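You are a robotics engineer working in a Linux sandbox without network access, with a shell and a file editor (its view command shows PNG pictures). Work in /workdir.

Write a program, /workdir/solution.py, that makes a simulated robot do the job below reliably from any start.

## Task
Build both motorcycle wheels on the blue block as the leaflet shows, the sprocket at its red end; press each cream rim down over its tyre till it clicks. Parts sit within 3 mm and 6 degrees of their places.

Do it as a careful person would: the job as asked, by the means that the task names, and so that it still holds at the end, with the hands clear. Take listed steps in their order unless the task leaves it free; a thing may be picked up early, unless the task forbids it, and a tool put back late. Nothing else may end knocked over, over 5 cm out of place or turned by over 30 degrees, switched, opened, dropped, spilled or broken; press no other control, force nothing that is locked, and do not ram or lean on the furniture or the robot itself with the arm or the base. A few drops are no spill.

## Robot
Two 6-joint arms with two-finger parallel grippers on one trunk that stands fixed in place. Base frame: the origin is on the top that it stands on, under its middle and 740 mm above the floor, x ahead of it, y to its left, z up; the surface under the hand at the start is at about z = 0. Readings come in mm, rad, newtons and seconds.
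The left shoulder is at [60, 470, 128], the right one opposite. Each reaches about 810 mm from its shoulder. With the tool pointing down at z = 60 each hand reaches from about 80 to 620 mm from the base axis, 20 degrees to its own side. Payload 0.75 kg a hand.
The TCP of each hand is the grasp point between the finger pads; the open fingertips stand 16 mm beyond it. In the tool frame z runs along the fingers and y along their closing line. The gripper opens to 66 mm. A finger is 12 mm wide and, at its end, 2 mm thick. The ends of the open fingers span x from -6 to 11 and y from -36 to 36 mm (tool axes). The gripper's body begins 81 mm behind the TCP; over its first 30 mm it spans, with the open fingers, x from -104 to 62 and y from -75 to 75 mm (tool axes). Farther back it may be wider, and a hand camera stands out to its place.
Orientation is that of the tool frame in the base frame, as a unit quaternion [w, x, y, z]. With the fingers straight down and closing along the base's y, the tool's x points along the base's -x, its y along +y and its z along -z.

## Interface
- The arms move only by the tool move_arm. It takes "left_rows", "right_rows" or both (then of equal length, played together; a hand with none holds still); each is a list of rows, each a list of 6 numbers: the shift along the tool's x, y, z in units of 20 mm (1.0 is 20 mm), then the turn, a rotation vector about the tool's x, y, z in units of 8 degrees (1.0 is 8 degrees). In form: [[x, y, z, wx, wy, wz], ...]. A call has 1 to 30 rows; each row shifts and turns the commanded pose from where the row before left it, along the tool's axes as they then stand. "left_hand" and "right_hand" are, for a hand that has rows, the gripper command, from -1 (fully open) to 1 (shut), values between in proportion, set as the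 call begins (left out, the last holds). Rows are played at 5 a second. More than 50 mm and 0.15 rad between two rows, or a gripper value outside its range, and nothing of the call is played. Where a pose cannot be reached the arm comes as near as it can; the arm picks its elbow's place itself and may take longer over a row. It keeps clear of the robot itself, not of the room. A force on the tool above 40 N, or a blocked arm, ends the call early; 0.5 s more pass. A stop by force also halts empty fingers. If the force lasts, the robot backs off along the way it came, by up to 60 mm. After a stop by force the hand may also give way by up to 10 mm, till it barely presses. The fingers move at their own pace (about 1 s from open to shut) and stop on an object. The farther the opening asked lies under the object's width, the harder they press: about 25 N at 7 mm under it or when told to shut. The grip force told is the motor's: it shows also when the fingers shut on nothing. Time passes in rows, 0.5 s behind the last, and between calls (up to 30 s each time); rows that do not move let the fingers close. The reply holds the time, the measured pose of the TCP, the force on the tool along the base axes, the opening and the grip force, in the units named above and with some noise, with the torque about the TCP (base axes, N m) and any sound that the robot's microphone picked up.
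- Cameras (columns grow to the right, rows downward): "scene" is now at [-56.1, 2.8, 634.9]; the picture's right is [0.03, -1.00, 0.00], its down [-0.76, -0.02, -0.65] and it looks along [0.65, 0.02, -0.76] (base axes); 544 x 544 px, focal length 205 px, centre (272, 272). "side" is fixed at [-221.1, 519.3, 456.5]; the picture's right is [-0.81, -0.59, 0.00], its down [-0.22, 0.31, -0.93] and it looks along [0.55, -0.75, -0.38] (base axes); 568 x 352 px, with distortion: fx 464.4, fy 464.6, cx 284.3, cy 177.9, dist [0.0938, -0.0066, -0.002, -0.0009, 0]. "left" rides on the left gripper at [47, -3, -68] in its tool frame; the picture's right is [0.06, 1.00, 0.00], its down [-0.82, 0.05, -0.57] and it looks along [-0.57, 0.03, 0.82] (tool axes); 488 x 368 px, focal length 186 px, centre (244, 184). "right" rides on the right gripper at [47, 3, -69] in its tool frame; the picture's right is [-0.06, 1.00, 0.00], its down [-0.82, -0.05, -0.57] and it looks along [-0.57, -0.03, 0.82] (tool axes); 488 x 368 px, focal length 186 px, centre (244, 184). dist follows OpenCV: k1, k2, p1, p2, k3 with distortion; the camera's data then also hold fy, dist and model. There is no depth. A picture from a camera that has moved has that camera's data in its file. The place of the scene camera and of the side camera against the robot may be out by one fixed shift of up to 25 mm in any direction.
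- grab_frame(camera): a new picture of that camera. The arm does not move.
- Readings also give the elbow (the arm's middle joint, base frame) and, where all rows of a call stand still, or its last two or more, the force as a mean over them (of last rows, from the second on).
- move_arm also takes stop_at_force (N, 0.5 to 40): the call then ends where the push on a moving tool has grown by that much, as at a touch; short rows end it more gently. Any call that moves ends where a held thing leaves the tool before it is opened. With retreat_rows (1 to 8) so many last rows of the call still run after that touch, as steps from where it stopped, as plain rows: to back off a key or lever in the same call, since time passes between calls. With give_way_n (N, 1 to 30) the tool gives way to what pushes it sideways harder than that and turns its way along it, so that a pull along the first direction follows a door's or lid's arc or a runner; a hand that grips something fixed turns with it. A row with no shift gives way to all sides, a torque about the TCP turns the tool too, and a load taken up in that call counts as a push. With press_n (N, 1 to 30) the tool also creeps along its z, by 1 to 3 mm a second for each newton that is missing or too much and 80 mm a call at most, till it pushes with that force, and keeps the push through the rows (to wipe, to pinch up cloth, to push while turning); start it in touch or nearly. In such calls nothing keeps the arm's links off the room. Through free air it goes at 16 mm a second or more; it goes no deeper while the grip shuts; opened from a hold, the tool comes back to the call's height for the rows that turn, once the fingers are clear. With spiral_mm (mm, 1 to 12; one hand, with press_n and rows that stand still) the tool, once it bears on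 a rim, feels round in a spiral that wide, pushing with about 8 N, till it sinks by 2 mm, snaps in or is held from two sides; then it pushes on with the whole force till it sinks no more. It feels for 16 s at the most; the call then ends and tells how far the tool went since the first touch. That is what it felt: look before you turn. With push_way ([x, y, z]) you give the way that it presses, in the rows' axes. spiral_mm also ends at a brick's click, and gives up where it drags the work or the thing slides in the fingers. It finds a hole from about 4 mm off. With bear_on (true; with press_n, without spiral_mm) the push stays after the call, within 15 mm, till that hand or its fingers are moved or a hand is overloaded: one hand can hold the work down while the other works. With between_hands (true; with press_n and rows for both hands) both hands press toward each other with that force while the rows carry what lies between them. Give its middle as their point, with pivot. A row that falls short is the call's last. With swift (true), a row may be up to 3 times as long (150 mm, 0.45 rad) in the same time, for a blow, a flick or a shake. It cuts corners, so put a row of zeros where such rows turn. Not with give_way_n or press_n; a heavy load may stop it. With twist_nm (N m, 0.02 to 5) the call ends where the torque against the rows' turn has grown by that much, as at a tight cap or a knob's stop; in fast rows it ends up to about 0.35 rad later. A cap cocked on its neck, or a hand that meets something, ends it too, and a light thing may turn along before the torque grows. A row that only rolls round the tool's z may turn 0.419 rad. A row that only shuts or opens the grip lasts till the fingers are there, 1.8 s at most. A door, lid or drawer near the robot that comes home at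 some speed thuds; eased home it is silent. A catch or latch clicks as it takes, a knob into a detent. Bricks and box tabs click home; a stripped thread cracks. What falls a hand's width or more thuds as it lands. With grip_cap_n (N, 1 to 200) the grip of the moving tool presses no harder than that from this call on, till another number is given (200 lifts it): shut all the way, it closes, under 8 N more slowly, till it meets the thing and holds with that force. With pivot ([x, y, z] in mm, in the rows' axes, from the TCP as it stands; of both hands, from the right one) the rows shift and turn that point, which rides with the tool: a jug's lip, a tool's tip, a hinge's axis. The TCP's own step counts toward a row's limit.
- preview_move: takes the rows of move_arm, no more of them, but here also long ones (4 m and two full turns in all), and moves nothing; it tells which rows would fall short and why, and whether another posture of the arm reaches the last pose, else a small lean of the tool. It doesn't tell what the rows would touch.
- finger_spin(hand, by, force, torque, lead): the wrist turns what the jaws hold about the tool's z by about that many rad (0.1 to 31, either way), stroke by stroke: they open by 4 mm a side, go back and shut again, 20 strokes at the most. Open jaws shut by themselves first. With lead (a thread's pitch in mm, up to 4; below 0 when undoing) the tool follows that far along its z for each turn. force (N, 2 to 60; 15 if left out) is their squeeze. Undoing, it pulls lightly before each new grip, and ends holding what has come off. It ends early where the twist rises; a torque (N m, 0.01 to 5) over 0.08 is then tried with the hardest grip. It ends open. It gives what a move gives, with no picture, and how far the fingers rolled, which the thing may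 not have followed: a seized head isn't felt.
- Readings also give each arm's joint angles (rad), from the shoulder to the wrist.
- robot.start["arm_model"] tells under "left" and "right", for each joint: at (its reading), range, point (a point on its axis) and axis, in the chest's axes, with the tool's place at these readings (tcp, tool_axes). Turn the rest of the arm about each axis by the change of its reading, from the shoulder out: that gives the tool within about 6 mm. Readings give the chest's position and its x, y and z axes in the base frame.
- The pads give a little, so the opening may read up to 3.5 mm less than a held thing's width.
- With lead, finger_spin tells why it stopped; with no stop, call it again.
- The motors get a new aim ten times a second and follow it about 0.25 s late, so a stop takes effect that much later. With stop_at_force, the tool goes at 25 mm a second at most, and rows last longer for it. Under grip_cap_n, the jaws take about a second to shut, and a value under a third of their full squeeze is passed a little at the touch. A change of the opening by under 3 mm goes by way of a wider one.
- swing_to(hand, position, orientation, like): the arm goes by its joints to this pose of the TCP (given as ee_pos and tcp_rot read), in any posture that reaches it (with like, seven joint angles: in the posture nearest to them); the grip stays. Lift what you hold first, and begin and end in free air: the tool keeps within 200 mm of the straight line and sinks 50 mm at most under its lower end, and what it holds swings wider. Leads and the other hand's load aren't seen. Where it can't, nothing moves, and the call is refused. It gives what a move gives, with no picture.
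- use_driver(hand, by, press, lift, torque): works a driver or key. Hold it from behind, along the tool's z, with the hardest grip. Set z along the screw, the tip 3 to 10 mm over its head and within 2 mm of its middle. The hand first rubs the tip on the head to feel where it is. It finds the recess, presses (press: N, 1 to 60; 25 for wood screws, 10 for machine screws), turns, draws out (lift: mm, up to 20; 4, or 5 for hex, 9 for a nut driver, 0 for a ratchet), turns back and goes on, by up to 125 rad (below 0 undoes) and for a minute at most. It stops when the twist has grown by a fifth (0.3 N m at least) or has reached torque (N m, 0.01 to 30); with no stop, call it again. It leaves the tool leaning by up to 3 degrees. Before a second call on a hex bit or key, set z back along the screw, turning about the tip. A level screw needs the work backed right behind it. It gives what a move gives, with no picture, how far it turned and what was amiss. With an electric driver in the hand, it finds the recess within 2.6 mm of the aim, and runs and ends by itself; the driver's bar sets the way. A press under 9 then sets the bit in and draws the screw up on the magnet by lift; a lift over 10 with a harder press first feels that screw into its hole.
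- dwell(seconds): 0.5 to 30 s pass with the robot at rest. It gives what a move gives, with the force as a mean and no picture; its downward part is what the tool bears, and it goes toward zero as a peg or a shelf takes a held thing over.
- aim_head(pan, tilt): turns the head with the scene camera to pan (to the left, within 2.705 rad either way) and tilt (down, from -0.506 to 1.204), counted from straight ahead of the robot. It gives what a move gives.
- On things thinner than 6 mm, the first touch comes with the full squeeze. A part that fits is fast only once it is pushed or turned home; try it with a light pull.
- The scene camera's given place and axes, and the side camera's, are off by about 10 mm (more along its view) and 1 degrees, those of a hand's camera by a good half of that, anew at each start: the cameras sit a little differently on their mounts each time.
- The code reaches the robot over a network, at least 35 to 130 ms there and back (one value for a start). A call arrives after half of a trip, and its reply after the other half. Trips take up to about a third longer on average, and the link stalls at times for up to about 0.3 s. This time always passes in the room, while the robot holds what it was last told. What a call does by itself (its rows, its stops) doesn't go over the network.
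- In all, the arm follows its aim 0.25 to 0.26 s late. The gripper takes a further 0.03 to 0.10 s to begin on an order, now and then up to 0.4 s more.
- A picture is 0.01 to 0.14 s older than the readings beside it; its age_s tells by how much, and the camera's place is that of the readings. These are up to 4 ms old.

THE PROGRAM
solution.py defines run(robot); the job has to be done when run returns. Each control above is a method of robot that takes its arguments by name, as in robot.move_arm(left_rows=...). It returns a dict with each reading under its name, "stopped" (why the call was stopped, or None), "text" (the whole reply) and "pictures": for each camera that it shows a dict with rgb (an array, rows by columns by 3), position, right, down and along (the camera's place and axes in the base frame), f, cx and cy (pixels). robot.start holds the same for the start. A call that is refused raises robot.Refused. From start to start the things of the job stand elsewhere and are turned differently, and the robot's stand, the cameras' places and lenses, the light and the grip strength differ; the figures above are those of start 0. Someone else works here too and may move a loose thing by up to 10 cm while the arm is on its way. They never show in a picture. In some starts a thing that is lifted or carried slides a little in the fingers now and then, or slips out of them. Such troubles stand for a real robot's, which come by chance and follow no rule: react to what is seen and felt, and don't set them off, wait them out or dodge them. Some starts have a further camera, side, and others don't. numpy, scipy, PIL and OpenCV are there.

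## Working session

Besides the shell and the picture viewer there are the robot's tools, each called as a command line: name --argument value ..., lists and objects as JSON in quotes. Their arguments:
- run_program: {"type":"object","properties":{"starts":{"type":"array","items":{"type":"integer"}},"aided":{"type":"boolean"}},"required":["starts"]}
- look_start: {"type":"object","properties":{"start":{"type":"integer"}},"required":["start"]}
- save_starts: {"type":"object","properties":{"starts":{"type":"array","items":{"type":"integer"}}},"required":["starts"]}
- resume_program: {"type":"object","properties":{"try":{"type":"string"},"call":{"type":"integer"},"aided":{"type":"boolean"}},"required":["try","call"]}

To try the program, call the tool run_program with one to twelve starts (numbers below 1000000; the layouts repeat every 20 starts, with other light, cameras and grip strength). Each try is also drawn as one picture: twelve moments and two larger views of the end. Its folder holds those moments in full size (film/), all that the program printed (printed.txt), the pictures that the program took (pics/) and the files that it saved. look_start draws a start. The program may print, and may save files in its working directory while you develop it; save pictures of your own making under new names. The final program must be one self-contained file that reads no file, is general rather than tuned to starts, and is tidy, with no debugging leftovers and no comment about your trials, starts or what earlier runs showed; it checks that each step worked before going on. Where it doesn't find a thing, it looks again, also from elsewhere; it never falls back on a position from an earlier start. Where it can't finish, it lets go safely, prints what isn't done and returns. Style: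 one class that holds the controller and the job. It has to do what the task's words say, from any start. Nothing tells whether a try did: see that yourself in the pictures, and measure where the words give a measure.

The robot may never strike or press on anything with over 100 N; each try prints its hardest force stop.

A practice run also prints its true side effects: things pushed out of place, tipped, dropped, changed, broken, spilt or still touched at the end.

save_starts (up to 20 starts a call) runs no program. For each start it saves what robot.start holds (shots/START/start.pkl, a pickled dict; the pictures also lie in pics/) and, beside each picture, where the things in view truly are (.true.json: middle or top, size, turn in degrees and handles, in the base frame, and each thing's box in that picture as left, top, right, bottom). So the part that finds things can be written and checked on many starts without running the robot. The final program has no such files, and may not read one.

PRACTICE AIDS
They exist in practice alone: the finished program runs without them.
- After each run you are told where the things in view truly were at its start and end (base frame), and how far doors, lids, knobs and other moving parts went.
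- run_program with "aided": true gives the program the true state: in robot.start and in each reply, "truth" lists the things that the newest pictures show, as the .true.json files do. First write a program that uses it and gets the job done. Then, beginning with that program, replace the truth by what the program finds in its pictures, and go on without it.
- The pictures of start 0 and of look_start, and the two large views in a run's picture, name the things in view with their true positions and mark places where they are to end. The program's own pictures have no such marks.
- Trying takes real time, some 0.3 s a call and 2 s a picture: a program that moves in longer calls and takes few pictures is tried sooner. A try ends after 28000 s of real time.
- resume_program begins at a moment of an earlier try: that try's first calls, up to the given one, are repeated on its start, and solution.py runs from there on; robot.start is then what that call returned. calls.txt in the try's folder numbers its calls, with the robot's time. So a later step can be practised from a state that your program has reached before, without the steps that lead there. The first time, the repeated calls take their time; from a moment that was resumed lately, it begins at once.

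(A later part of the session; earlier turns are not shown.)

```bash
cd /workdir && cat src/p3_parts.py src/p3b_room.py
```

```text
# ---------------------------------------------------------------------------------- the parts

# A part's frame lies in the middle of its underside. Its edges are loops: a convex section as a
# list of (radius, height), and whether the body lies within (1) or around (-1) the loop.
# "outline" parts it from the background; "steps" show only on the side that faces the camera.
# "face" is a circle on its top, with the range of its lightness and blueness against the mat.
# "rough" is how far teeth or tread stand out of the outline.
SHAPES = {
    "drum": Record(radius=11.8, rough=0, hole=0, height=9.0, face=(7.5, 9), light=(-0.5, 2), blue=(0.05, 0.3),
                   outline=[([(11.6, 0.3), (11.9, 8.4)], 1)], details=[([(3.5, 9)], -1)], steps=[]),
    "sprocket": Record(radius=15.0, rough=0.7, hole=0, height=8.7, face=(6.5, 8.7), light=(-1.4, 0.25), blue=(0.05, 0.25),
                       outline=[([(14.3, 0.4), (14.4, 1.7), (9.8, 8.8)], 1)], details=[([(2.9, 8.7)], -1)],
                       steps=[([(9.85, 8.5)], 1), ([(10.05, 2.05)], 1)]),
    "core": Record(radius=23.6, rough=0, hole=16, height=10.6, face=(19.3, 10.5), light=(-0.6, 0.8), blue=(0.125, 0.3),
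                   outline=[([(23.6, 1.4), (20.6, 10.3)], 1), ([(17.7, 10.6)], -1)],
                   details=[([(6.25, 10.6)], 1), ([(2.65, 10.7)], -1)], steps=[([(21, 9.25)], 1)]),
    "tyre": Record(radius=31.0, rough=0, hole=21, height=12.4, face=(25.5, 12.4), light=(-3, -0.1), blue=(0.05, 0.35),
                   outline=[([(28.05, 0.45), (30.35, 3.2), (31, 6.5), (30.1, 9.7), (28, 11.7)], 1),
                            ([(21.5, 0.2), (21.5, 12.4)], -1)], details=[], steps=[]),
    "rim": Record(radius=23.8, rough=0, hole=16, height=13.4, face=(20.7, 5.1), light=(-0.2, 2), blue=(0, 0.135),
                  outline=[([(23.8, 5.15)], 1), ([(17.65, 5.1)], -1)],
                  details=[([(6.25, 13.4)], 1), ([(2.65, 13.45)], -1)], steps=[])}
LOOSE, NEAR = [8, 8, 8, 0.3, 0.3, 0.3], [2, 2, 2, 0.05, 0.05, 0.05]  # how far a fit may shift and turn a part


def circle(count):
    angles = np.arange(count) * 2 * np.pi / count
    return np.c_[np.cos(angles), np.sin(angles), np.zeros(count)]


def round_outline(eye, section, side, facing_only=False):
    """The outer (side 1) or inner (-1) outline of a body turned from a convex section: points and radial directions."""
    section = np.array(section, float)
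    radial = circle(int(10 + 2.5 * section[0, 0]))
    sight = eye - radial * section[0, 0] - UP * section[0, 1]
    facing = side * np.c_[sight[:, 2], -(sight * radial).sum(1)]
    if facing_only:
        shows = -facing[:, 1] > 0.2 * facing[:, 0]
        radial, facing = radial[shows], facing[shows]
    chosen = section[(facing @ section.T).argmax(1)]
    return radial * chosen[:, :1] + UP * chosen[:, 1:], radial


def round_edges(view, pose, section, side, facing_only=False):
    points, radial = round_outline(apply(inverse(pose), view.camera[:3, 3]), section, side, facing_only)
    return picture_edges(view, pose, points, np.cross(UP, radial), side * radial)


def part_edges(view, pose, kind, reach=0):
    """The loops that are worth looking for when they may be that many pixels off."""
    shape = SHAPES[kind]
    loops = shape.outline + shape.details + [(*loop, True) for loop in shape.steps]
    if reach >= 3:
        loops = shape.outline[:1] if reach > 4 and shape.details else shape.outline
    return [round_edges(view, pose, *loop) for loop in loops]


def edge_finder(kind):
    """From afar only changes of colour count as a part's edges; from near, any sharp change does."""
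    def finder(view, pose, reach):
        outside, found = view.masks["any" if reach < 3 else "ground"], []
        slack = max(0, SHAPES[kind].rough * view.focal / nearness(view, pose) - 0.5)
        for edges in part_edges(view, pose, kind, reach):
            found.append(find_steps(view, edges, view.masks["part"], outside, reach + slack, max(0.6, reach / 4) + slack))
            slack = 0
        return np.vstack(found)
    return finder


def agreement(view, pose, kind):
    """The share of a part's visible edges that are found in place, and the share that is visible."""
    seen = np.concatenate([edges.seen for edges in part_edges(view, pose, kind)])
    return len(edge_finder(kind)(view, pose, 0.9)) / max(seen.sum(), 1), seen.mean()


def score_of(views, pose, kind):
    shares = np.array([agreement(view, pose, kind) for view in views])
    return shares[:, 0] @ shares[:, 1] / max(shares[:, 1].sum(), 0.6)


def middle(pose):
    return apply(pose, UP * 6)


def nearness(view, pose):
    return np.linalg.norm(view.camera[:3, 3] - pose[:3, 3])


def aside(view, pose, place):
    """How far a place is from the line of sight to a part."""
    return np.linalg.norm(np.cross(unit(middle(pose) - view.camera[:3, 3]), place - middle(pose)))


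def fit_part(views, kind, expected, spread, reaches=(8, 5, 3, 2.5, 1.5, 1.5), start=None):
    finder = edge_finder(kind)
    return fit_pose(views, expected, middle(expected), spread, [(finder, reach) for reach in reaches], start).pose


def ground_at(place):
    return MAT_Z if (np.abs(place[:2]) < BOARD_HALF).all() else 0.0


def has_colour(view, pose, kind):
    """Whether the view has the part's colour on its face."""
    shape = SHAPES[kind]
    pixels = project(view, apply(pose, circle(24) * shape.face[0] + UP * shape.face[1]))
    pixels = pixels[sample(view.free, pixels) > 0.9]
    if len(pixels) < 10:
        return False
    light, blue = np.median(sample(view.light, pixels)), np.median(sample(view.blue, pixels))
    return (shape.light[0] < light < shape.light[1] and shape.blue[0] < blue - 0.06 * light < shape.blue[1]
            and sample(view.masks["part"], pixels).mean() > (0.65 if shape.hole else 0.9))


def stands_out(view, pose, kind):
    """Whether the view shows the part from above, with another colour around it."""
    edges, large = round_edges(view, pose, *SHAPES[kind].outline[0]), SHAPES[kind].hole
    around = sample(view.masks["ground"], edges.pixels + edges.normals * (2 + 2 * edges.scale[:, None]))
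    return (edges.seen.mean() >= (0.5 if large else 0.8) and around.mean() > (0.5 if large else 0.75)
            and unit(view.camera[:3, 3] - pose[:3, 3]) @ pose[:3, 2] > (0.45 if large else 0.6))


def best_fit(views, kind, place):
    """Fits a part that is seen toward that place, from several tilts. Gives its pose and its score."""
    sight = place - views[0].camera[:3, 3]
    best, ground = (None, -1.0), ground_at(place)
    for lean in [np.zeros(3), *circle(6) * 0.33]:
        centre = place + sight * (ground + (11 if lean.any() else 6) - place[2]) / sight[2]
        start = make_pose(centre, rot(lean)) @ make_pose(-UP * 6)
        pose = fit_part(views, kind, make_pose(centre - UP * 6), LOOSE, start=start)
        score = score_of(views, pose, kind)
        if score > best[1] + 0.01 and tilt_of(pose) < 42 and -4 < middle(pose)[2] < 65:
            best = (pose, score)
        if best[1] > 0.95:
            break
    return best


def make_part(kind, pose, score, view):
    return Record(name=object(), kind=kind, pose=pose, score=score, views=[view], failures=[])


def find_parts(view):
    """The parts that a view shows, each with its kind, pose and score."""
    step, found = 2.0, []
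    grid = plane_points(np.arange(-350, 230, step), np.arange(-460, 460, step), 17)
    pixels, sight = project(view, grid), view.camera[:3, 3] - grid
    seen = sample(view.free, pixels) * (unit(sight)[..., 2] > 0.55) * (sight @ view.camera[:3, 2] < -20)
    coloured = sample(view.masks["part"], pixels) * seen
    radii = np.linalg.norm(plane_points(np.arange(-22, 23) * step, np.arange(-22, 23) * step, 0), axis=2)

    def share(zone):
        total, visible = (cv2.filter2D(image, -1, zone / zone.sum()) for image in (coloured, seen))
        return total / np.maximum(visible, 0.5)

    for kind, shape in SHAPES.items():
        score = share((radii > shape.hole) & (radii < shape.radius + 1)) - share(np.abs(radii - shape.radius - 8) < 4)
        if shape.hole:
            score -= 0.4 * share((radii < shape.hole - 3) & (radii > 7))
        score = cv2.GaussianBlur(score, (0, 0), 1)
        for place in grid[(score == ndimage.maximum_filter(score, 11)) & (score > (0.22 if shape.hole else 0.55))]:
            pose, worth = best_fit([view], kind, place)
            if worth > 0.62 and has_colour(view, pose, kind) and stands_out(view, pose, kind):
                found.append(make_part(kind, pose, worth, view))
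    return distinct(found)


def slope_field(view):
    """The picture's slope with its angle doubled, so that its sign doesn't count. Steep slopes are of length 1."""
    down, right = np.gradient(cv2.GaussianBlur(np.log(view.rgb + 12), (0, 0), 0.8), axis=(0, 1))
    field = np.dstack([(right ** 2 - down ** 2).sum(2), (2 * right * down).sum(2)])
    return cv2.GaussianBlur(field * (view.free / ((right ** 2 + down ** 2).sum(2) + 0.005))[..., None], (0, 0), 0.8)


def sweep(view, field, kind, centres, rotation):
    """For each centre, how well the edges and the colour suit a part that lies there turned like this."""
    shape, pose = SHAPES[kind], make_pose(centres.mean(0), rotation) @ make_pose(-UP * 6)
    eye = apply(inverse(pose), view.camera[:3, 3])
    loops = [np.stack(round_outline(eye, *loop), 1)[::1 + int(loop[0][0][0] / 7)] for loop in shape.outline + shape.details[:1]]
    points, radial = np.vstack(loops).transpose(1, 0, 2)
    along = unit(np.einsum("nij,nj->ni", pixel_rates(view, apply(pose, points)), np.cross(UP, radial) @ rotation.T))
    across = -np.c_[along[:, 0] ** 2 - along[:, 1] ** 2, 2 * along[:, 0] * along[:, 1]]
    face = circle(8) * shape.face[0] + UP * shape.face[1]
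    edges, faces = (project(view, centres[:, None] + (model - UP * 6) @ rotation.T) for model in (points, face))
    return (sample(field, edges) * across).sum(2).mean(1) + 0.3 * sample(view.masks["part"], faces).mean(1)


def seek_parts(view, kind):
    """Tries all heights and tilts, for parts of a kind that lie on or against other things."""
    leans = np.vstack([np.zeros(3), circle(6) * 0.3, circle(12) * 0.6, circle(16) * 0.9, circle(18) * 1.2])
    field, ticks, guesses, shape = slope_field(view), np.arange(-14, 15, 2.5), [], SHAPES[kind]
    for x, y, _ in plane_points(np.arange(-330, 180, 30), np.arange(-450, 451, 30), 0).reshape(-1, 3):
        centres = np.vstack([plane_points(x + ticks, y + ticks, z).reshape(-1, 3) for z in range(8, 70, 7)])
        centres = centres[unit(view.camera[:3, 3] - centres)[:, 2] > 0.75]
        if len(centres):
            ring = project(view, centres[:, None] + circle(8) * 0.8 * shape.face[0])
            centres = centres[sample(view.masks["part"] * view.free, ring).mean(1) > 0.2]
        for rotation in map(rot, leans) if len(centres) else ():
            fitting = centres[centres[:, 2] > shape.radius * np.hypot(*rotation[:2, 2]) - 4]
            if len(fitting) and unit(view.camera[:3, 3] - fitting.mean(0)) @ rotation[:, 2] > 0.4:
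                worth = sweep(view, field, kind, fitting, rotation)
                guesses.append((worth.max(), make_pose(fitting[worth.argmax()], rotation) @ make_pose(-UP * 6)))
    tried, found = [], []
    for worth, start in sorted(guesses, key=lambda guess: -guess[0]):
        if worth > 0.5 and len(tried) < 40 and sum(aside(view, start, middle(other)) < 10 for other in tried) < 5:
            tried.append(start)
            pose = fit_part([view], kind, start, LOOSE, (2.9, 2.9, 2.5, 2, 1.5, 1.5))
            score = score_of([view], pose, kind)
            if score > 0.65 and has_colour(view, pose, kind):
                found.append(make_part(kind, pose, score, view))
    return found


def confirm(part, views):
    """Whether all the views that show the part's place, two at least, agree on it. It takes their pose."""
    views = [view for view in views if agreement(view, part.pose, part.kind)[1] > 0.6 and nearness(view, part.pose) < 280
             and unit(view.camera[:3, 3] - part.pose[:3, 3]) @ part.pose[:3, 2] > 0.35]
    if len(views) < 2:
        return False
    pose, score = joint_fit(views, part.kind, part.pose)
    if score < 0.72 or min(agreement(view, pose, part.kind)[0] for view in views) < 0.6:
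        return False
    part.pose, part.score, part.views = pose, score, views
    return True


def distinct(parts):
    """Of parts that claim the same place, the best one."""
    kept = []
    for part in sorted(parts, key=lambda part: -part.score - 0.01 * SHAPES[part.kind].radius):
        if all(aside(part.views[0], part.pose, middle(other.pose)) > 20 for other in kept):
            kept.append(part)
    return kept


def near_fit(view, kind, expected, spread):
    """The pose and score of a part that is about where it is expected."""
    poses = [fit_part([view], kind, expected, spread, reaches) for reaches in ((2.5, 2, 1.5, 1.5), (5, 3, 2.5, 1.5, 1.5))]
    return max(((pose, score_of([view], pose, kind)) for pose in poses), key=lambda fit: fit[1])


def joint_fit(views, kind, start):
    """The pose near the start that suits all the views, and its score."""
    pose = fit_part(views, kind, make_pose(middle(start) - UP * 6), LOOSE, (3, 2.5, 1.5, 1.5), start)
    return pose, score_of(views, pose, kind)


def with_view(part, view):
    return [old for old in part.views[-4:] if old.tracked and view.tracked] + [view]


def refine(part, view, seen):
    """Adds a view to what is known of a part; older views count only while they agree with it."""
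    views, alone = with_view(part, view), score_of([view], seen, part.kind)
    pose, score = max((joint_fit(views, part.kind, start) for start in (seen, part.pose)), key=lambda fit: fit[1])
    if min(score, score_of([view], pose, part.kind)) > 0.75 * alone and aside(view, seen, middle(pose)) < nearness(view, seen) / 130:
        part.pose, part.views = pose, views
    elif aside(view, seen, middle(part.pose)) > 5 or nearness(view, seen) < max(150, 0.8 * nearness(views[0], seen)):
        part.pose, part.views = seen, [view]
    part.score = max(part.score, alone)


def is_gone(part, view):
    """Whether the view shows the part's place well, and the part is not there."""
    sight = view.camera[:3, 3] - part.pose[:3, 3]
    return (np.linalg.norm(sight) < 280 and unit(sight)[2] > 0.7 and agreement(view, part.pose, part.kind)[1] > 0.9
            and near_fit(view, part.kind, part.pose, NEAR)[1] < 0.6 and best_fit([view], part.kind, middle(part.pose))[1] < 0.55)


# ---------------------------------------------------------------------------------- free room

def solid(pose, top, half=(0, 0), radius=0.0):
    """All that lies under a level rectangle, which is widened by the radius."""
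    return Record(into=inverse(pose), top=top, half=half, radius=radius)


def part_solid(part):
    return solid(part.pose, SHAPES[part.kind].height, radius=SHAPES[part.kind].radius)


def gaps(points, solids):
    """Each point's distance from the nearest solid."""
    nearest = np.inf
    for thing in solids:
        local = apply(thing.into, points)
        aside = np.linalg.norm(np.maximum(np.abs(local[..., :2]) - thing.half, 0), axis=-1) - thing.radius
        nearest = np.minimum(nearest, np.maximum(aside, local[..., 2] - thing.top))
    return nearest


@cache
def gripper_points(opening):
    """Points on the fingers, the camera and the gripper's body, and the room that each one needs."""
    points = []
    for back in (0, 3, 6, 10, 15, 21, 28, 36, 45, 55, 66, 80):
        for side in (1, -1):
            corners = finger_corners(opening, side, back)
            for share in np.linspace(0, 1, 2 + back // 20, endpoint=False):
                points.append(corners + share * (np.roll(corners, 1, axis=0) - corners))
    points.append(plane_points(np.linspace(25, 75, 5), np.linspace(-25, 25, 5), -52).reshape(-1, 3))
    body = plane_points(np.linspace(-104, 62, 12), np.linspace(-75, 75, 11), -81)
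    points += [body.reshape(-1, 3), np.vstack([body[0], body[-1], body[:, 0], body[:, -1]]) - UP * 40]
    points = np.vstack(points)
    return points, 1.0 + 0.08 * (TIP[2] - points[:, 2])


def room(tool, opening, solids):
    """How much more room than it needs the gripper has at that pose."""
    points, needed = gripper_points(opening)
    return (gaps(apply(tool, points), solids) - needed).min()
```

```bash
cd /workdir && cat src/p4_ctrl.py
```

```text
# ---------------------------------------------------------------------------------- the robot

class WheelBuilder:
    """Controls both arms and does the job."""

    def __init__(self, robot):
        self.robot = robot
        self.reading = robot.start
        self.block, self.block_doubt = make_pose([*BLOCK_AT, 0]), np.diag([0.3, 0.3, 0.003]) ** 2
        self.parts, self.setbacks = [], []
        self.stacks = {pin: [] for pin in PINS}
        self.clicks, self.clicked = 0, set()
        self.arms = {hand: self.make_arm(hand, 3 + 18 * i) for i, hand in enumerate(HANDS)}
        # What the filter estimates: the board's x, y and heading in the base frame, then for each
        # arm its joints' offsets, their sag, an offset of the tool and offsets that hold only nearby.
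        sag = [-0.0105, 0.005, 0.0105]
        self.state = np.r_[0, 0, 0, 2 * ([0] * 6 + sag + [0] * 9)]
        self.covariance = np.diag(np.r_[30, 30, 0.05, 2 * ([0.02] * 3 + [0.035] * 3 + [0.005] * 3
                                                           + [1.0] * 3 + [0] * 6)] ** 2)

    def make_arm(self, hand, first):
        model, chest = self.reading["arm_model"][hand], np.array(self.reading["chest position"])
        axes = Rotation.from_matrix(np.transpose(model["tool_axes"])).as_matrix()
        chain = Record(zero=np.array(model["at"])[JOINTS], limits=np.array(model["range"])[JOINTS],
                       points=np.array(model["point"])[JOINTS] + chest, axes=unit(np.array(model["axis"])[JOINTS]),
                       tool=make_pose(model["tcp"] + chest, axes))
        arm = Record(name=hand, side=HANDS[hand], chain=chain, first=first, mat_colour=None,
                     parked=False, load=None, held=None)
        self.read_angles(arm)
        arm.command = arm.angles
        arm.mount = inverse(forward(chain, arm.angles)[0]) @ given_camera(self.reading["pictures"][hand])
        return arm

    # ------------------------------------------------------------------ where the hands are

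    def read_angles(self, arm):
        """The motors' angles, made finer by the tool's reading."""
        angles = np.array(self.reading[arm.name + "_joint angles"])[JOINTS]
        w, x, y, z = self.reading[arm.name + "_tcp_rot"]
        read = make_pose(self.reading[arm.name + "_ee_pos"], Rotation.from_quat([x, y, z, w]).as_matrix())
        tool, jacobian = forward(arm.chain, angles)
        weights = 1 / np.array([0.05] * 3 + [7e-4] * 3)
        rows = np.vstack([jacobian * weights[:, None], np.eye(6) / 6e-4])
        arm.angles = angles + np.linalg.lstsq(rows, np.r_[difference(read, tool) * weights, [0] * 6], rcond=None)[0]

    def board_pose(self, state=None):
        return level_pose(*(self.state if state is None else state)[:3])

    def joint_errors(self, arm, angles, state):
        own = state[arm.first:arm.first + 18]
        errors = own[:6] + own[12:]
        errors[[1, 2, 4]] += own[6:9] * forward(arm.chain, angles)[1][2, [1, 2, 4]] / 500
        return errors

    def tool_pose(self, arm, angles=None, state=None):
        """Where the tool truly is at these motor angles, in the board frame."""
        angles = arm.angles if angles is None else angles
        state = self.state if state is None else state
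        tool = forward(arm.chain, angles + self.joint_errors(arm, angles, state))[0]
        return inverse(self.board_pose(state)) @ tool @ make_pose(state[arm.first + 9:arm.first + 12])

    def angles_for(self, arm, pose, near=None):
        """The motor angles that put the tool at a pose of the board frame, or None."""
        pose = self.board_pose() @ pose @ make_pose(-self.state[arm.first + 9:arm.first + 12])
        if np.linalg.norm((pose[:3, 3] - pose[:3, 2] * 180 - arm.chain.points[0])[:2]) > 640:
            return None
        angles = backward(arm.chain, pose, self.posture_for(arm, pose) if near is None else near)
        if angles is None:
            return None
        angles = angles - self.joint_errors(arm, angles - self.joint_errors(arm, angles, self.state), self.state)
        if near is None:
            angles[5] = (angles[5] + np.pi) % (2 * np.pi) - np.pi
        inside = (angles > arm.chain.limits[:, 0] + 0.08).all() and (angles < arm.chain.limits[:, 1] - 0.08).all()
        return angles if inside and angles[2] > 0.25 else None

    def posture_for(self, arm, pose):
        """Rough joint angles, with the elbow up, from which a pose of the base frame is sought."""
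        chain = arm.chain
        headings = [np.arctan2(*(p[:3, 3] - chain.points[0])[1::-1]) for p in (pose, chain.tool)]
        angles = np.array([chain.zero[0] + (headings[0] - headings[1]) * chain.axes[0, 2], 0.4, 1.4, 0, 1.3, 0])
        tool, jacobian = forward(chain, angles)
        angles[5] = difference(pose, tool)[3:] @ jacobian[3:, 5]
        return angles

    def tip(self, arm):
        return apply(self.tool_pose(arm), TIP)

    def distance(self, arm, place):
        """How far out from the arm's shoulder a place lies."""
        return np.linalg.norm((apply(self.board_pose(), place) - arm.chain.points[0])[:2])

    def width(self, arm):
        return self.reading[arm.name + "_grip_width"]

    # ------------------------------------------------------------------ moving

    def play(self, arm, path, rest=1, touching=False, **options):
        """Commands the joint angles of the path, row by row. False if the call was stopped.

        The command cannot be read, so it is inferred from how the joints follow it.
        """
        before, previous, rows = arm.angles, forward(arm.chain, arm.command)[0], []
        for angles in path:
            pose = forward(arm.chain, angles)[0]
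            rows += rows_between(previous, pose)
            previous = pose
        rows += [[0.0] * 6] * rest
        for first in range(0, len(rows), 30):
            self.reading = self.robot.move_arm(**{arm.name + "_rows": rows[first:first + 30]}, **options)
            self.clicks += any(sound in str(self.reading.get("heard")) for sound in ("snap", "click"))
            if self.reading["stopped"]:
                break
        for other in self.arms.values():
            self.read_angles(other)
        arm.parked = False
        if self.reading["stopped"]:
            arm.command = arm.angles
            return False
        lead, moved = (path[-1] if len(path) else arm.command) - arm.angles, arm.angles - before
        if not touching:
            likely = np.where(np.abs(moved) > 0.0012 + 0.06 * PLAY, np.sign(moved) * PLAY,
                              np.clip(lead, -PLAY - SCATTER, PLAY + SCATTER))
            lead += (likely - lead) * (1.0 if np.abs(likely - lead).max() > 0.03 else 0.65)
        arm.command = arm.angles + lead
        return True

    def route(self, arm, pose, speed=30.0, begin=None):
        """The joint angles along a straight line to the pose, or None if it is out of reach."""
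        goal = self.angles_for(arm, pose)
        if goal is None:
            return None
        begin = arm.angles if begin is None else begin
        start, path = self.tool_pose(arm, begin), []
        count = int(max(np.linalg.norm(pose[:3, 3] - start[:3, 3]) / speed, np.abs(goal - begin).sum() / 0.2,
                        np.abs(goal - begin).max() / 0.11, np.linalg.norm(difference(pose, start)[3:]) / 0.11)) + 1
        for share in np.arange(1, count + 1) / count:
            angles = begin + (goal - begin) * share
            on_line = make_pose(start[:3, 3] + (pose[:3, 3] - start[:3, 3]) * share, self.tool_pose(arm, angles)[:3, :3])
            straight = self.angles_for(arm, on_line, angles)
            path.append(angles if straight is None else straight)

    def follow(self, arm, path):
        """Moves through the joint angles, each joint led by its dead band. False if it was stopped."""
        if path is None:
            return False
        ways = np.clip(np.diff(path, axis=0, prepend=[arm.angles]) / 0.002, -1, 1)
        path = path + ways * PLAY * 0.9
        if np.abs(path[0] - arm.command).max() > 0.03:
            path = np.vstack([arm.angles + ways[0] * PLAY * 0.9, path])
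        return self.play(arm, path, rest=2)

    def travel(self, arm, pose, speed=30.0):
        return self.follow(arm, self.route(arm, pose, speed))

    def jacobian(self, arm, point):
        """How a point of the tool frame moves with the joints, in the board frame."""
        jacobian = np.kron(np.eye(2), self.board_pose()[:3, :3].T) @ forward(arm.chain, arm.angles)[1]
        jacobian[:3] += np.cross(jacobian[3:].T, self.tool_pose(arm)[:3, :3] @ point).T
        return jacobian

    def nudge(self, arm, pose, point=TIP, push=None):
        """One small step that brings a point of the tool frame to where it is in the pose.

        Joints that would add more scatter than they gain are left alone. With push, the point
        also bears down with so many newtons.
        """
        jacobian, weights = self.jacobian(arm, point), np.array([1, 1, 0.5, 30, 30, 15])
        rows, error = jacobian * weights[:, None], self.miss(arm, pose, point) * weights
        lead = np.clip(arm.command - arm.angles, -PLAY, PLAY)
        best = (np.inf, None)
        for choice in range(64):
            used = (choice >> np.arange(6)) & 1 > 0
            step = np.zeros(6)
            step[used] = np.linalg.solve(rows[:, used].T @ rows[:, used] + 100 * np.eye(used.sum()), rows[:, used].T @ error)
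            crossing = np.abs(np.sign(step) * PLAY - lead) * used
            doubt = np.linalg.norm(rows, axis=0) * (0.08 * crossing + 0.5 * SCATTER * used)
            cost = np.sum((error - rows @ step) ** 2) + np.sum(doubt ** 2)
            if cost < best[0]:
                best = (cost, step)
        step = best[1]
        lead = np.where(step != 0, np.sign(step) * PLAY, 0.7 * lead) - (push or 0) * jacobian[2] / STIFFNESS
        return self.play(arm, [arm.angles + step + lead], touching=push is not None)

    def miss(self, arm, pose, point=TIP):
        return difference(pose @ make_pose(point), self.tool_pose(arm) @ make_pose(point))

    def settle(self, arm, pose, within, point=TIP, height=1.2, tries=12):
        """Nudges until the point is that near to its place sideways and in height."""
        for count in range(tries):
            miss, patience = self.miss(arm, pose, point), 1 + max(0, count - 4) * 0.1
            if np.hypot(*miss[:2]) < within * patience and abs(miss[2]) < height * patience and np.linalg.norm(miss[3:]) < 0.025:
                return True
            if not self.nudge(arm, pose, point):
                return False
        return np.linalg.norm(self.miss(arm, pose, point)[:3]) < 2 * (within + height)

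    def lower(self, arm, pose, point, force):
        """Feels its way down to the pose with at most that force. Gives the height that is left."""
        push = 0.0
        for _ in range(30):
            left = -self.miss(arm, pose, point)[2]
            if left < 0.6 or push > force:
                break
            step = min(left, 2.5)
            if not self.nudge(arm, shifted(pose, UP * (left - step)), point, push):
                break
            gain = left + self.miss(arm, pose, point)[2]
            push = max(0.0, push + (force / 4 if gain < 0.3 * step else 0.4 * (step - gain) - 0.3))
        return -self.miss(arm, pose, point)[2]

    def set_opening(self, arm, opening, rows=6):
        self.play(arm, [], rest=rows, touching=True, **{arm.name + "_hand": float(np.clip(1 - 2 * opening / OPEN, -1, 1))})

    def rise(self, arm, height=TRAVEL_Z):
        lack = height - self.tip(arm)[2]
        return lack < 4 or self.travel(arm, shifted(self.tool_pose(arm), UP * lack))

    def go_over(self, arm, pose):
        """Goes to a pose at the height of travel or over it, round what stands tall in the way."""
        if not self.rise(arm):
            return False
        pose = shifted(pose, UP * max(0, TRAVEL_Z - apply(pose, TIP)[2]))
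        path, tall = self.route(arm, pose), self.tall_things()
        if path is not None and min(room(self.tool_pose(arm, angles), OPEN, tall) for angles in path) < -3:
            middle_way = apply(inverse(self.board_pose()), [230, arm.side * 170, TRAVEL_Z + 15])
            if not all(self.travel(arm, tool_at(middle_way, turned[:3, :3])) for turned in (self.tool_pose(arm), pose)):
                return False
            path = self.route(arm, pose)
        return self.follow(arm, path)

    def park(self, arm):
        if not arm.parked:
            self.go_over(arm, inverse(self.board_pose()) @ tool_at([250, arm.side * 400, 210], pointing_down(0)))
            arm.parked = True

    def take_over(self, arm):
        """Clears the other arm out of this one's way."""
        for other in self.arms.values():
            if other is not arm:
                self.park(other)

    # ------------------------------------------------------------------ looking

    def find_board(self):
        """Finds the board roughly with the scene camera."""
        for aim in (None, (0.0, 1.0), (0.5, 0.9), (-0.5, 0.9)):
            if aim:
                self.robot.aim_head(pan=aim[0], tilt=aim[1])
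            picture = self.robot.grab_frame(camera="scene")["pictures"]["scene"]
            place = locate_box(make_view(picture, given_camera(picture)), "mat", BOARD_HALF, MAT_Z, range(-30, 31, 2))
            if place is not None:
                self.state[:3] = place
                self.forget(slice(0, 3), [25, 25, 0.04])
                return True
        return False

    def forget(self, states, spread):
        self.covariance[states, :] = self.covariance[:, states] = 0
        self.covariance[states, states] = np.diag(np.square(spread))

    def calibrate_camera(self, arm, pictures):
        """Finds how the camera sits on the hand from the open fingers, which all pictures share."""
        brightest = dict(pictures[0], rgb=np.max([picture["rgb"] for picture in pictures], axis=0))
        view = make_view(brightest, arm.mount, make_view(pictures[0], arm.mount).mat_colour)
        pose, matched = max((fit_fingers(view, level) for level in (-0.5, -0.8, -0.2)), key=lambda fit: fit[1])
        if matched < 50:
            return False
        arm.mount = inverse(pose) @ arm.mount
        return True

    def look(self, arm, loaded=False):
        return self.place_view(arm, self.robot.grab_frame(camera=arm.name)["pictures"][arm.name], arm.angles, loaded)

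    def place_view(self, arm, picture, angles, loaded=False):
        """Places a hand's picture against the board and learns the arm's errors from it."""
        def camera(state):
            return self.tool_pose(arm, angles, state) @ arm.mount

        nearby = slice(arm.first + 12, arm.first + 18)
        self.forget(nearby, np.array([1.5, 1.5, 2, 5, 3, 2]) * (4e-3 if loaded else 1e-3))
        self.covariance[:3, :3] += np.diag([0.5, 0.5, 0.002]) ** 2
        expected = camera(self.state)
        view = make_view(picture, expected, arm.mat_colour)
        arm.mat_colour = view.mat_colour
        mask_fingers(view, expected @ inverse(arm.mount), self.width(arm))
        rates = np.zeros((6, len(self.state)))
        for i in (0, 1, 2, *range(arm.first, arm.first + 18)):
            rates[:, i] = difference(camera(self.state + 1e-4 * np.eye(len(self.state))[i]), expected) / 1e-4
        spread = rates @ self.covariance @ rates.T
        lost = np.trace(spread[:3, :3]) > (100 if loaded else 25)
        fit = fit_board(view, self.block, spread + np.diag([3] * 3 + [0.01] * 3) ** 2, lost)
        view.tracked = fit is not None
        if view.tracked:
            seen, before = inverse(fit.pose) @ expected, self.state.copy()
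            before[nearby] = 0
            gain = self.covariance @ rates.T @ np.linalg.inv(spread + np.linalg.inv(fit.information + 1e-6 * np.eye(6)))
            for _ in range(3):
                self.state = before + gain @ (difference(seen, camera(self.state)) + rates @ (self.state - before))
            self.covariance -= gain @ rates @ self.covariance
            self.covariance = (self.covariance + self.covariance.T) / 2
        view.camera = camera(self.state)
        view.tool = view.camera @ inverse(arm.mount)
        if view.tracked:
            self.track_block(view)
        return view

    def track_block(self, view):
        """Follows the block, which lies loose on the mat."""
        def fit_from(pose):
            fit = fit_pose([view], pose, pose[:3, 3], [4, 4, 0.01, 1e-4, 1e-4, 0.05],
                           [(find_block_edges, reach) for reach in (12, 6, 3, 1.5, 1.5)])
            return fit, (np.abs(fit.errors) < 0.8).sum() * covers_block(view, fit.pose)

        free, (fit, matched) = [0, 1, 5], fit_from(self.block)
        if matched < 28 and not covers_block(view, self.block):
            heading = np.degrees(rotvec(self.block[:3, :3])[2])
            place = locate_box(view, "block", BLOCK_HALF, BLOCK_Z - 4, heading + np.arange(-60, 61, 5))
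            if place is not None:
                fit, matched = fit_from(level_pose(*place))
        change = difference(fit.pose, self.block)[free]
        noise = 4 * np.linalg.inv(fit.information[np.ix_(free, free)] + np.diag([0.01, 0.01, 10])) + np.diag([0.4, 0.4, 0.004]) ** 2
        moved = change @ np.linalg.solve(self.block_doubt + noise, change) > 14
        if matched < (60 if moved else 28):
            return
        if moved:
            self.block_doubt = self.block_doubt + 9 * np.outer(change, change) + np.diag([1, 1, 0.01]) ** 2
        gain = self.block_doubt @ np.linalg.inv(self.block_doubt + noise)
        x, y, turn = gain @ change
        self.block = make_pose(self.block[:3, 3] + [x, y, 0], rot([0, 0, turn]) @ self.block[:3, :3])
        self.block_doubt = self.block_doubt - gain @ self.block_doubt

    def survey_poses(self, arm, places, height=175):
        """Poses from which a hand's camera sees what lies around these places of its side."""
        shoulder = apply(inverse(self.board_pose()), arm.chain.points[0])
        for x, y in places:
            pose = tool_at([x, arm.side * y, height], rot([0, 0.17, 0]) @ pointing_down(0))
            for _ in range(10):
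                angles = self.angles_for(arm, pose)
                if angles is not None and angles[2] > 0.5:
                    if room(pose, OPEN, self.tall_things()) > 0:
                        yield pose
                    break
                pose = shifted(pose, unit(shoulder - pose[:3, 3]) * 15)

    def first_survey(self, arm):
        """Takes the pictures that calibrate the arm and returns them as views."""
        self.set_opening(arm, OPEN, 2)
        shots = []
        for pose in self.survey_poses(arm, SURVEY):
            if self.go_over(arm, pose):
                shots.append((self.robot.grab_frame(camera=arm.name)["pictures"][arm.name], arm.angles))
        if not shots or not self.calibrate_camera(arm, [picture for picture, _ in shots]):
            return []
        return [self.place_view(arm, *shot) for shot in shots]
```

```bash
cd /workdir && sed -n 1,260p src/p5_job.py
```

```text
    # ------------------------------------------------------------------ what lies where

    def pin(self, name, height=0.0):
        return apply(self.block, [0, PINS[name], height])

    def seat(self, pin, kind):
        return make_pose(self.pin(pin, SEATS[kind]))

    def tall_things(self):
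        """The leaflet, the camera's pole and the arms' own bases."""
        base = inverse(self.board_pose())
        return [solid(make_pose([150, 0, 0], rot([0, -1.1, 0])), 0, (400, 400)),
                solid(base @ make_pose([25, 0, 0], rot([0, -0.17, 0])), 700, radius=42)] + [
                solid(base @ make_pose(arm.chain.points[0] * [1, 1, 0]), 200, radius=66) for arm in self.arms.values()]

    def fixtures(self):
        """What stands on the mat and the table, but for the loose parts."""
        things = [solid(make_pose([x, y, 0]), HOLDER_Z, RAIL_HALF) for x, y in RAILS]
        for x, y, radius in PEGS:
            things += [solid(make_pose([x, y, 0]), HOLDER_Z, radius=radius), solid(make_pose([x, y, 0]), STUD_Z, radius=2.5)]
        return things + [solid(self.block, BLOCK_Z, np.add(BLOCK_HALF, 0.7))] + self.tall_things()

    def obstacles(self, ignored=None):
        """All solids but for one part, or one pin with its stack."""
        things = [solid(np.eye(4), 0, (2000, 2000)), solid(np.eye(4), MAT_Z, BOARD_HALF)] + self.fixtures()
        for pin, stack in self.stacks.items():
            if pin != ignored:
                things.append(solid(make_pose(self.pin(pin)), PIN_Z, radius=2.5))
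                things += [solid(self.seat(pin, kind), SHAPES[kind].height, radius=SHAPES[kind].radius) for kind in stack]
        return things + [part_solid(part) for part in self.parts if part is not ignored]

    def pins_for(self, kind):
        """The pins that still lack a part of this kind."""
        return [pin for pin, stack in self.stacks.items() if kind in WHEELS[pin] and kind not in stack]

    def is_seated(self, view, kind, pin):
        """Whether the view shows the part level and centred in its place on the pin."""
        seat = self.seat(pin, kind)
        pose, score = near_fit(view, kind, seat, [2, 2, 0.3, 0.1, 0.1, 0.1])
        return (np.linalg.norm(pose[:3, 3] - seat[:3, 3]) < 2 and tilt_of(pose) * SHAPES[kind].radius < 130
                and score > 0.6 and has_colour(view, pose, kind))

    def is_loose(self, view, found):
        """Whether something that was found is a part that is still wanted, and no piece of a stack."""
        for pin, stack in self.stacks.items():
            if any(aside(view, found.pose, middle(self.seat(pin, kind))) < 18 for kind in stack):
                lowest = SEATS[found.kind] + 6 if found.kind in stack else max(SEATS[stack[-1]], SEATS[found.kind] - 2)
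                if found.pose[2, 3] < lowest or nearness(view, found.pose) > 230:
                    return False
        return bool(self.pins_for(found.kind)) and gaps(middle(found.pose), [solid(self.block, BLOCK_Z, BLOCK_HALF)]) > 0

    def note_parts(self, view):
        """Brings the list of loose parts up to date with a view."""
        def outdone(part, found):
            views = with_view(part, view)
            return is_gone(part, view) or joint_fit(views, found.kind, found.pose)[1] > joint_fit(views, part.kind, part.pose)[1]

        confirmed = []
        for found in find_parts(view):
            if not self.is_loose(view, found):
                continue
            known = [part for part in self.parts if aside(view, found.pose, middle(part.pose)) < 20]
            same = [part for part in known if part.kind == found.kind]
            if same:
                fits = (found.pose, found.score), near_fit(view, found.kind, same[0].pose, NEAR)
                refine(same[0], view, max(fits, key=lambda fit: fit[1])[0])
                confirmed.append(same[0])
            elif all(outdone(part, found) for part in known):
                self.parts = [part for part in self.parts if part not in known] + [found]
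                confirmed.append(found)
        self.parts = [part for part in self.parts if part in confirmed or self.pins_for(part.kind) and not is_gone(part, view)]

    # ------------------------------------------------------------------ planning

    def best_pose(self, arm, options, openings, solids):
        """Of the options (each with a cost and a pose of the tool), the best that has room and is in reach."""
        for option in options:
            option.cost += 0.25 * self.posture_for(arm, self.board_pose() @ option.pose)[5] ** 2
        best = None
        for option in sorted(options, key=lambda option: option.cost):
            if best and option.cost >= best.cost:
                break
            angles = self.angles_for(arm, shifted(option.pose, UP * max(0, TRAVEL_Z + 3 - apply(option.pose, TIP)[2])))
            spare = 0 if angles is None or angles[2] < 0.4 else min(room(option.pose, opening, solids) for opening in openings)
            if spare > 0 and self.angles_for(arm, option.pose) is not None:
                option.cost += 0.5 * max(0, 3 - spare) ** 2 + np.interp(angles[2], (0.4, 0.6, 1), (8, 1, 0))
                best = option if best is None or option.cost < best.cost else best
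        return best

    def headings(self, arm, steady):
        """Headings for the tool, each with a cost for turning away from the present one."""
        now = np.arctan2(*-self.tool_pose(arm)[1::-1, 0])
        return [(steady * abs(turn), now + turn) for turn in np.radians(np.arange(-180, 180, 10))]

    def plan_grasp(self, arm, part, steady=0.0):
        """The best grip on a loose part; grips like those that have failed on it count as worse."""
        width, opening, height = GRIPS[part.kind]
        upright, solids = turn_onto(UP, part.pose[:3, 2]), self.obstacles(part)
        sunk = max(0, ground_at(part.pose[:3, 3]) - part.pose[2, 3]) if tilt_of(part.pose) < 4 else 0
        for thing in solids:
            thing.top -= sunk
        for leans, price in (((0,), 0), ((0.2, -0.2), 2), ((0.4, -0.4), 4)):
            options = []
            for cost, heading in self.headings(arm, steady):
                for lean in leans:
                    rotation = upright @ pointing_down(heading) @ rot([0, lean, 0])
                    tried = sum(2 + 3 * (rotation[:, 1] @ failed[:3, 1]) ** 4 for failed in part.failures)
                    for higher in (0, 1.5) if part.kind != "rim" else (0,):
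                        up = height + higher + 3 * abs(lean)
                        options.append(Record(cost=price + cost + tried + higher, height=up,
                                              pose=tool_at(apply(part.pose, UP * up), rotation)))
            grasp = self.best_pose(arm, options, (width, opening), solids)
            if grasp:
                return grasp
        return None

    def plan_setting(self, arm, kind, held, place, solids, steady=0.3):
        """The best pose of the tool that has the held part level with its underside at the place."""
        options = [Record(cost=cost, place=place, pose=carrying(pointing_down(heading), held, place))
                   for cost, heading in self.headings(arm, steady)]
        return self.best_pose(arm, options, GRIPS[kind][:2], solids)

    def plan_rest(self, arm, takers):
        """A free, flat place to put the load down where these hands can all take it."""
        radius, things = SHAPES[arm.load].radius, self.fixtures() + [part_solid(part) for part in self.parts]
        places = []
        for place in plane_points(np.arange(-230, 111, 10.0), np.arange(-200, 201, 10.0), 0).reshape(-1, 3):
            place[2], beyond = ground_at(place), (np.abs(place[:2]) - BOARD_HALF).max()
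            free = gaps(place + UP * 2 + circle(16) * (radius + 6), things).min()
            if free > 0.5 and gaps(place + UP * 2, things) > radius - 2 and not 4 - radius < beyond < radius + 8:
                reach = max(self.distance(other, place) for other in (arm, *takers))
                places.append((max(reach, 520) - 3 * min(free, 6) + 10 * (beyond > 0), place))
        for _, place in sorted(places, key=lambda option: option[0])[:40]:
            plan = self.plan_setting(arm, arm.load, arm.held, place, self.obstacles())
            if plan and all(self.plan_grasp(other, make_part(arm.load, make_pose(place), 1, None)) for other in takers):
                return plan
        return None

    def plan_mounting(self, arm, kind, held, pin, steady):
        """The tool's pose with the part on the pin, or None. A pin that is far is left to the nearer hand."""
        nearest = min(self.distance(other, self.pin(pin)) for other in self.arms.values())
        if self.distance(arm, self.pin(pin)) > max(540, nearest + 3):
            return None
        return self.plan_setting(arm, kind, held, self.pin(pin, SEATS[kind]), self.obstacles(pin), steady)

    def plan_job(self, kind):
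        """The cheapest choice of part, hand and pin, or None. A part that lies on the block comes first."""
        best = None
        for part in self.parts:
            for arm in self.arms.values():
                grasp = self.plan_grasp(arm, part) if part.kind == kind else None
                for pin in self.pins_for(kind) if grasp else ():
                    setting = self.plan_mounting(arm, kind, inverse(grasp.pose) @ part.pose, pin, 0)
                    cost = grasp.cost + (setting.cost if setting else 10) + 5 * (1 - part.score) + 0.5 * arm.parked
                    cost -= 30 * (middle(part.pose)[2] > BLOCK_Z + 2)
                    if best is None or cost < best.cost:
                        best = Record(cost=cost, arm=arm, part=part, pin=pin, grasp=grasp)
        return best

    def poses_over(self, arm, place):
        """Poses from which a hand's camera sees a place from different sides."""
        for wanted in (-1.0, 1.0, 0.0):
            options = [Record(cost=3 * abs(heading - wanted), pose=tool_at([*place[:2], 115], pointing_down(heading)))
                       for heading in np.arange(-3, 3, 0.25)]
            plan = self.best_pose(arm, options, (OPEN,), self.tall_things())
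            if plan:
                yield plan.pose

    def search_poses(self, kind):
        """Hands and poses to look from: where a part is likely to be, then ever more widely."""
        likely = self.setbacks[-1:] + [middle(part.pose) for part in self.parts if part.kind == kind]
        for place in likely:
            arm = min(self.arms.values(), key=lambda arm: self.distance(arm, place) * (1.15 if arm.parked else 1))
            yield from ((arm, pose) for pose in self.poses_over(arm, place))
        for places in (SURVEY, WIDE_SURVEY):
            for arm in sorted(self.arms.values(), key=lambda arm: arm.parked):
                yield from ((arm, pose) for pose in self.survey_poses(arm, places))

    def are_known(self, kind):
        return sum(part.kind == kind for part in self.parts) >= len(self.pins_for(kind))

    def search(self, kind):
        """Looks about until all parts of this kind are known and it has a plan for one."""
        views, guesses = [], []
        for arm, pose in self.search_poses(kind):
            self.take_over(arm)
            if not self.go_over(arm, pose):
                continue
            views.append(self.look(arm))
            self.note_parts(views[-1])
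            if not self.are_known(kind):
                guesses += seek_parts(views[-1], kind)
                for part in distinct([guess for guess in guesses if confirm(guess, views[-3:])]):
                    if self.is_loose(part.views[0], part) and all(
                            np.linalg.norm(middle(part.pose) - middle(other.pose)) > 12 for other in self.parts):
                        self.parts.append(part)
            plan = self.are_known(kind) and self.plan_job(kind)
            if plan:
                return plan
        return self.plan_job(kind)

    # ------------------------------------------------------------------ picking up

    def drawn_back(self, pose, distance):
        """The pose drawn back along the fingers by that far, and farther if they need it to open."""
        solids = self.obstacles()
        while distance < 90 and room(pose @ make_pose(-UP * distance), OPEN, solids) < 0:
            distance += 3
        return pose @ make_pose(-UP * distance)

    def sight_part(self, arm, part):
        """Measures a part anew from near. False if it is not where it was."""
        view = self.look(arm)
        pose, score = near_fit(view, part.kind, part.pose, NEAR)
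        if score < 0.7:
            pose, score = max((pose, score), best_fit([view], part.kind, middle(part.pose)), key=lambda fit: fit[1])
        if score < 0.5 or aside(view, pose, middle(part.pose)) > 8:
            return False
        refine(part, view, pose)
        return True

    def approach(self, arm, part, grasp):
        """Brings the open fingers just over a part, looking on the way. Gives the grip, or None."""
        for _ in range(3):
            hover = self.drawn_back(grasp.pose, 45)
            if not (self.go_over(arm, hover) and self.travel(arm, hover)):
                return None
            self.note_parts(self.look(arm))
            grasp = self.plan_grasp(arm, part, 1.0) if part in self.parts else None
            if grasp is None:
                return None
            if np.abs(self.miss(arm, self.drawn_back(grasp.pose, 45)) / np.repeat([15, 0.4], 3)).max() < 1:
                near = self.drawn_back(grasp.pose, SHAPES[part.kind].height - grasp.height + 9)
                return self.plan_grasp(arm, part, 6.0) if self.travel(arm, near, 15) and self.sight_part(arm, part) else None
        return None

    def pick(self, arm, part, grasp):
        """Takes a loose part into the hand and lifts it."""
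        self.take_over(arm)
        grasp = self.approach(arm, part, grasp)
        if grasp is None:
            return False
        self.set_opening(arm, GRIPS[part.kind][1], 3)
        above = SHAPES[part.kind].height - grasp.height + 5
        if not self.settle(arm, grasp.pose @ make_pose(-UP * above), 0.7):
            return False
        if not (all(self.nudge(arm, grasp.pose @ make_pose(-UP * above * share)) for share in (0.6, 0.3))
                and self.sight_part(arm, part)
                and self.settle(arm, tool_at(apply(part.pose, UP * grasp.height), grasp.pose[:3, :3]), 0.8, height=0.7)):
            return False
        self.set_opening(arm, 0, 7)
        part.views = []
        if not -4 < self.width(arm) - GRIPS[part.kind][0] < 4:
            return False
        view = self.look(arm, True)
        pose = near_fit(view, part.kind, part.pose, [1.5, 1.5, 0.2, 0.02, 0.02, 0.02])[0]
        arm.load, arm.held = part.kind, inverse(view.tool) @ pose
        self.parts.remove(part)
        return self.travel(arm, shifted(self.tool_pose(arm), UP * 12), 3) and self.holds(arm)
```

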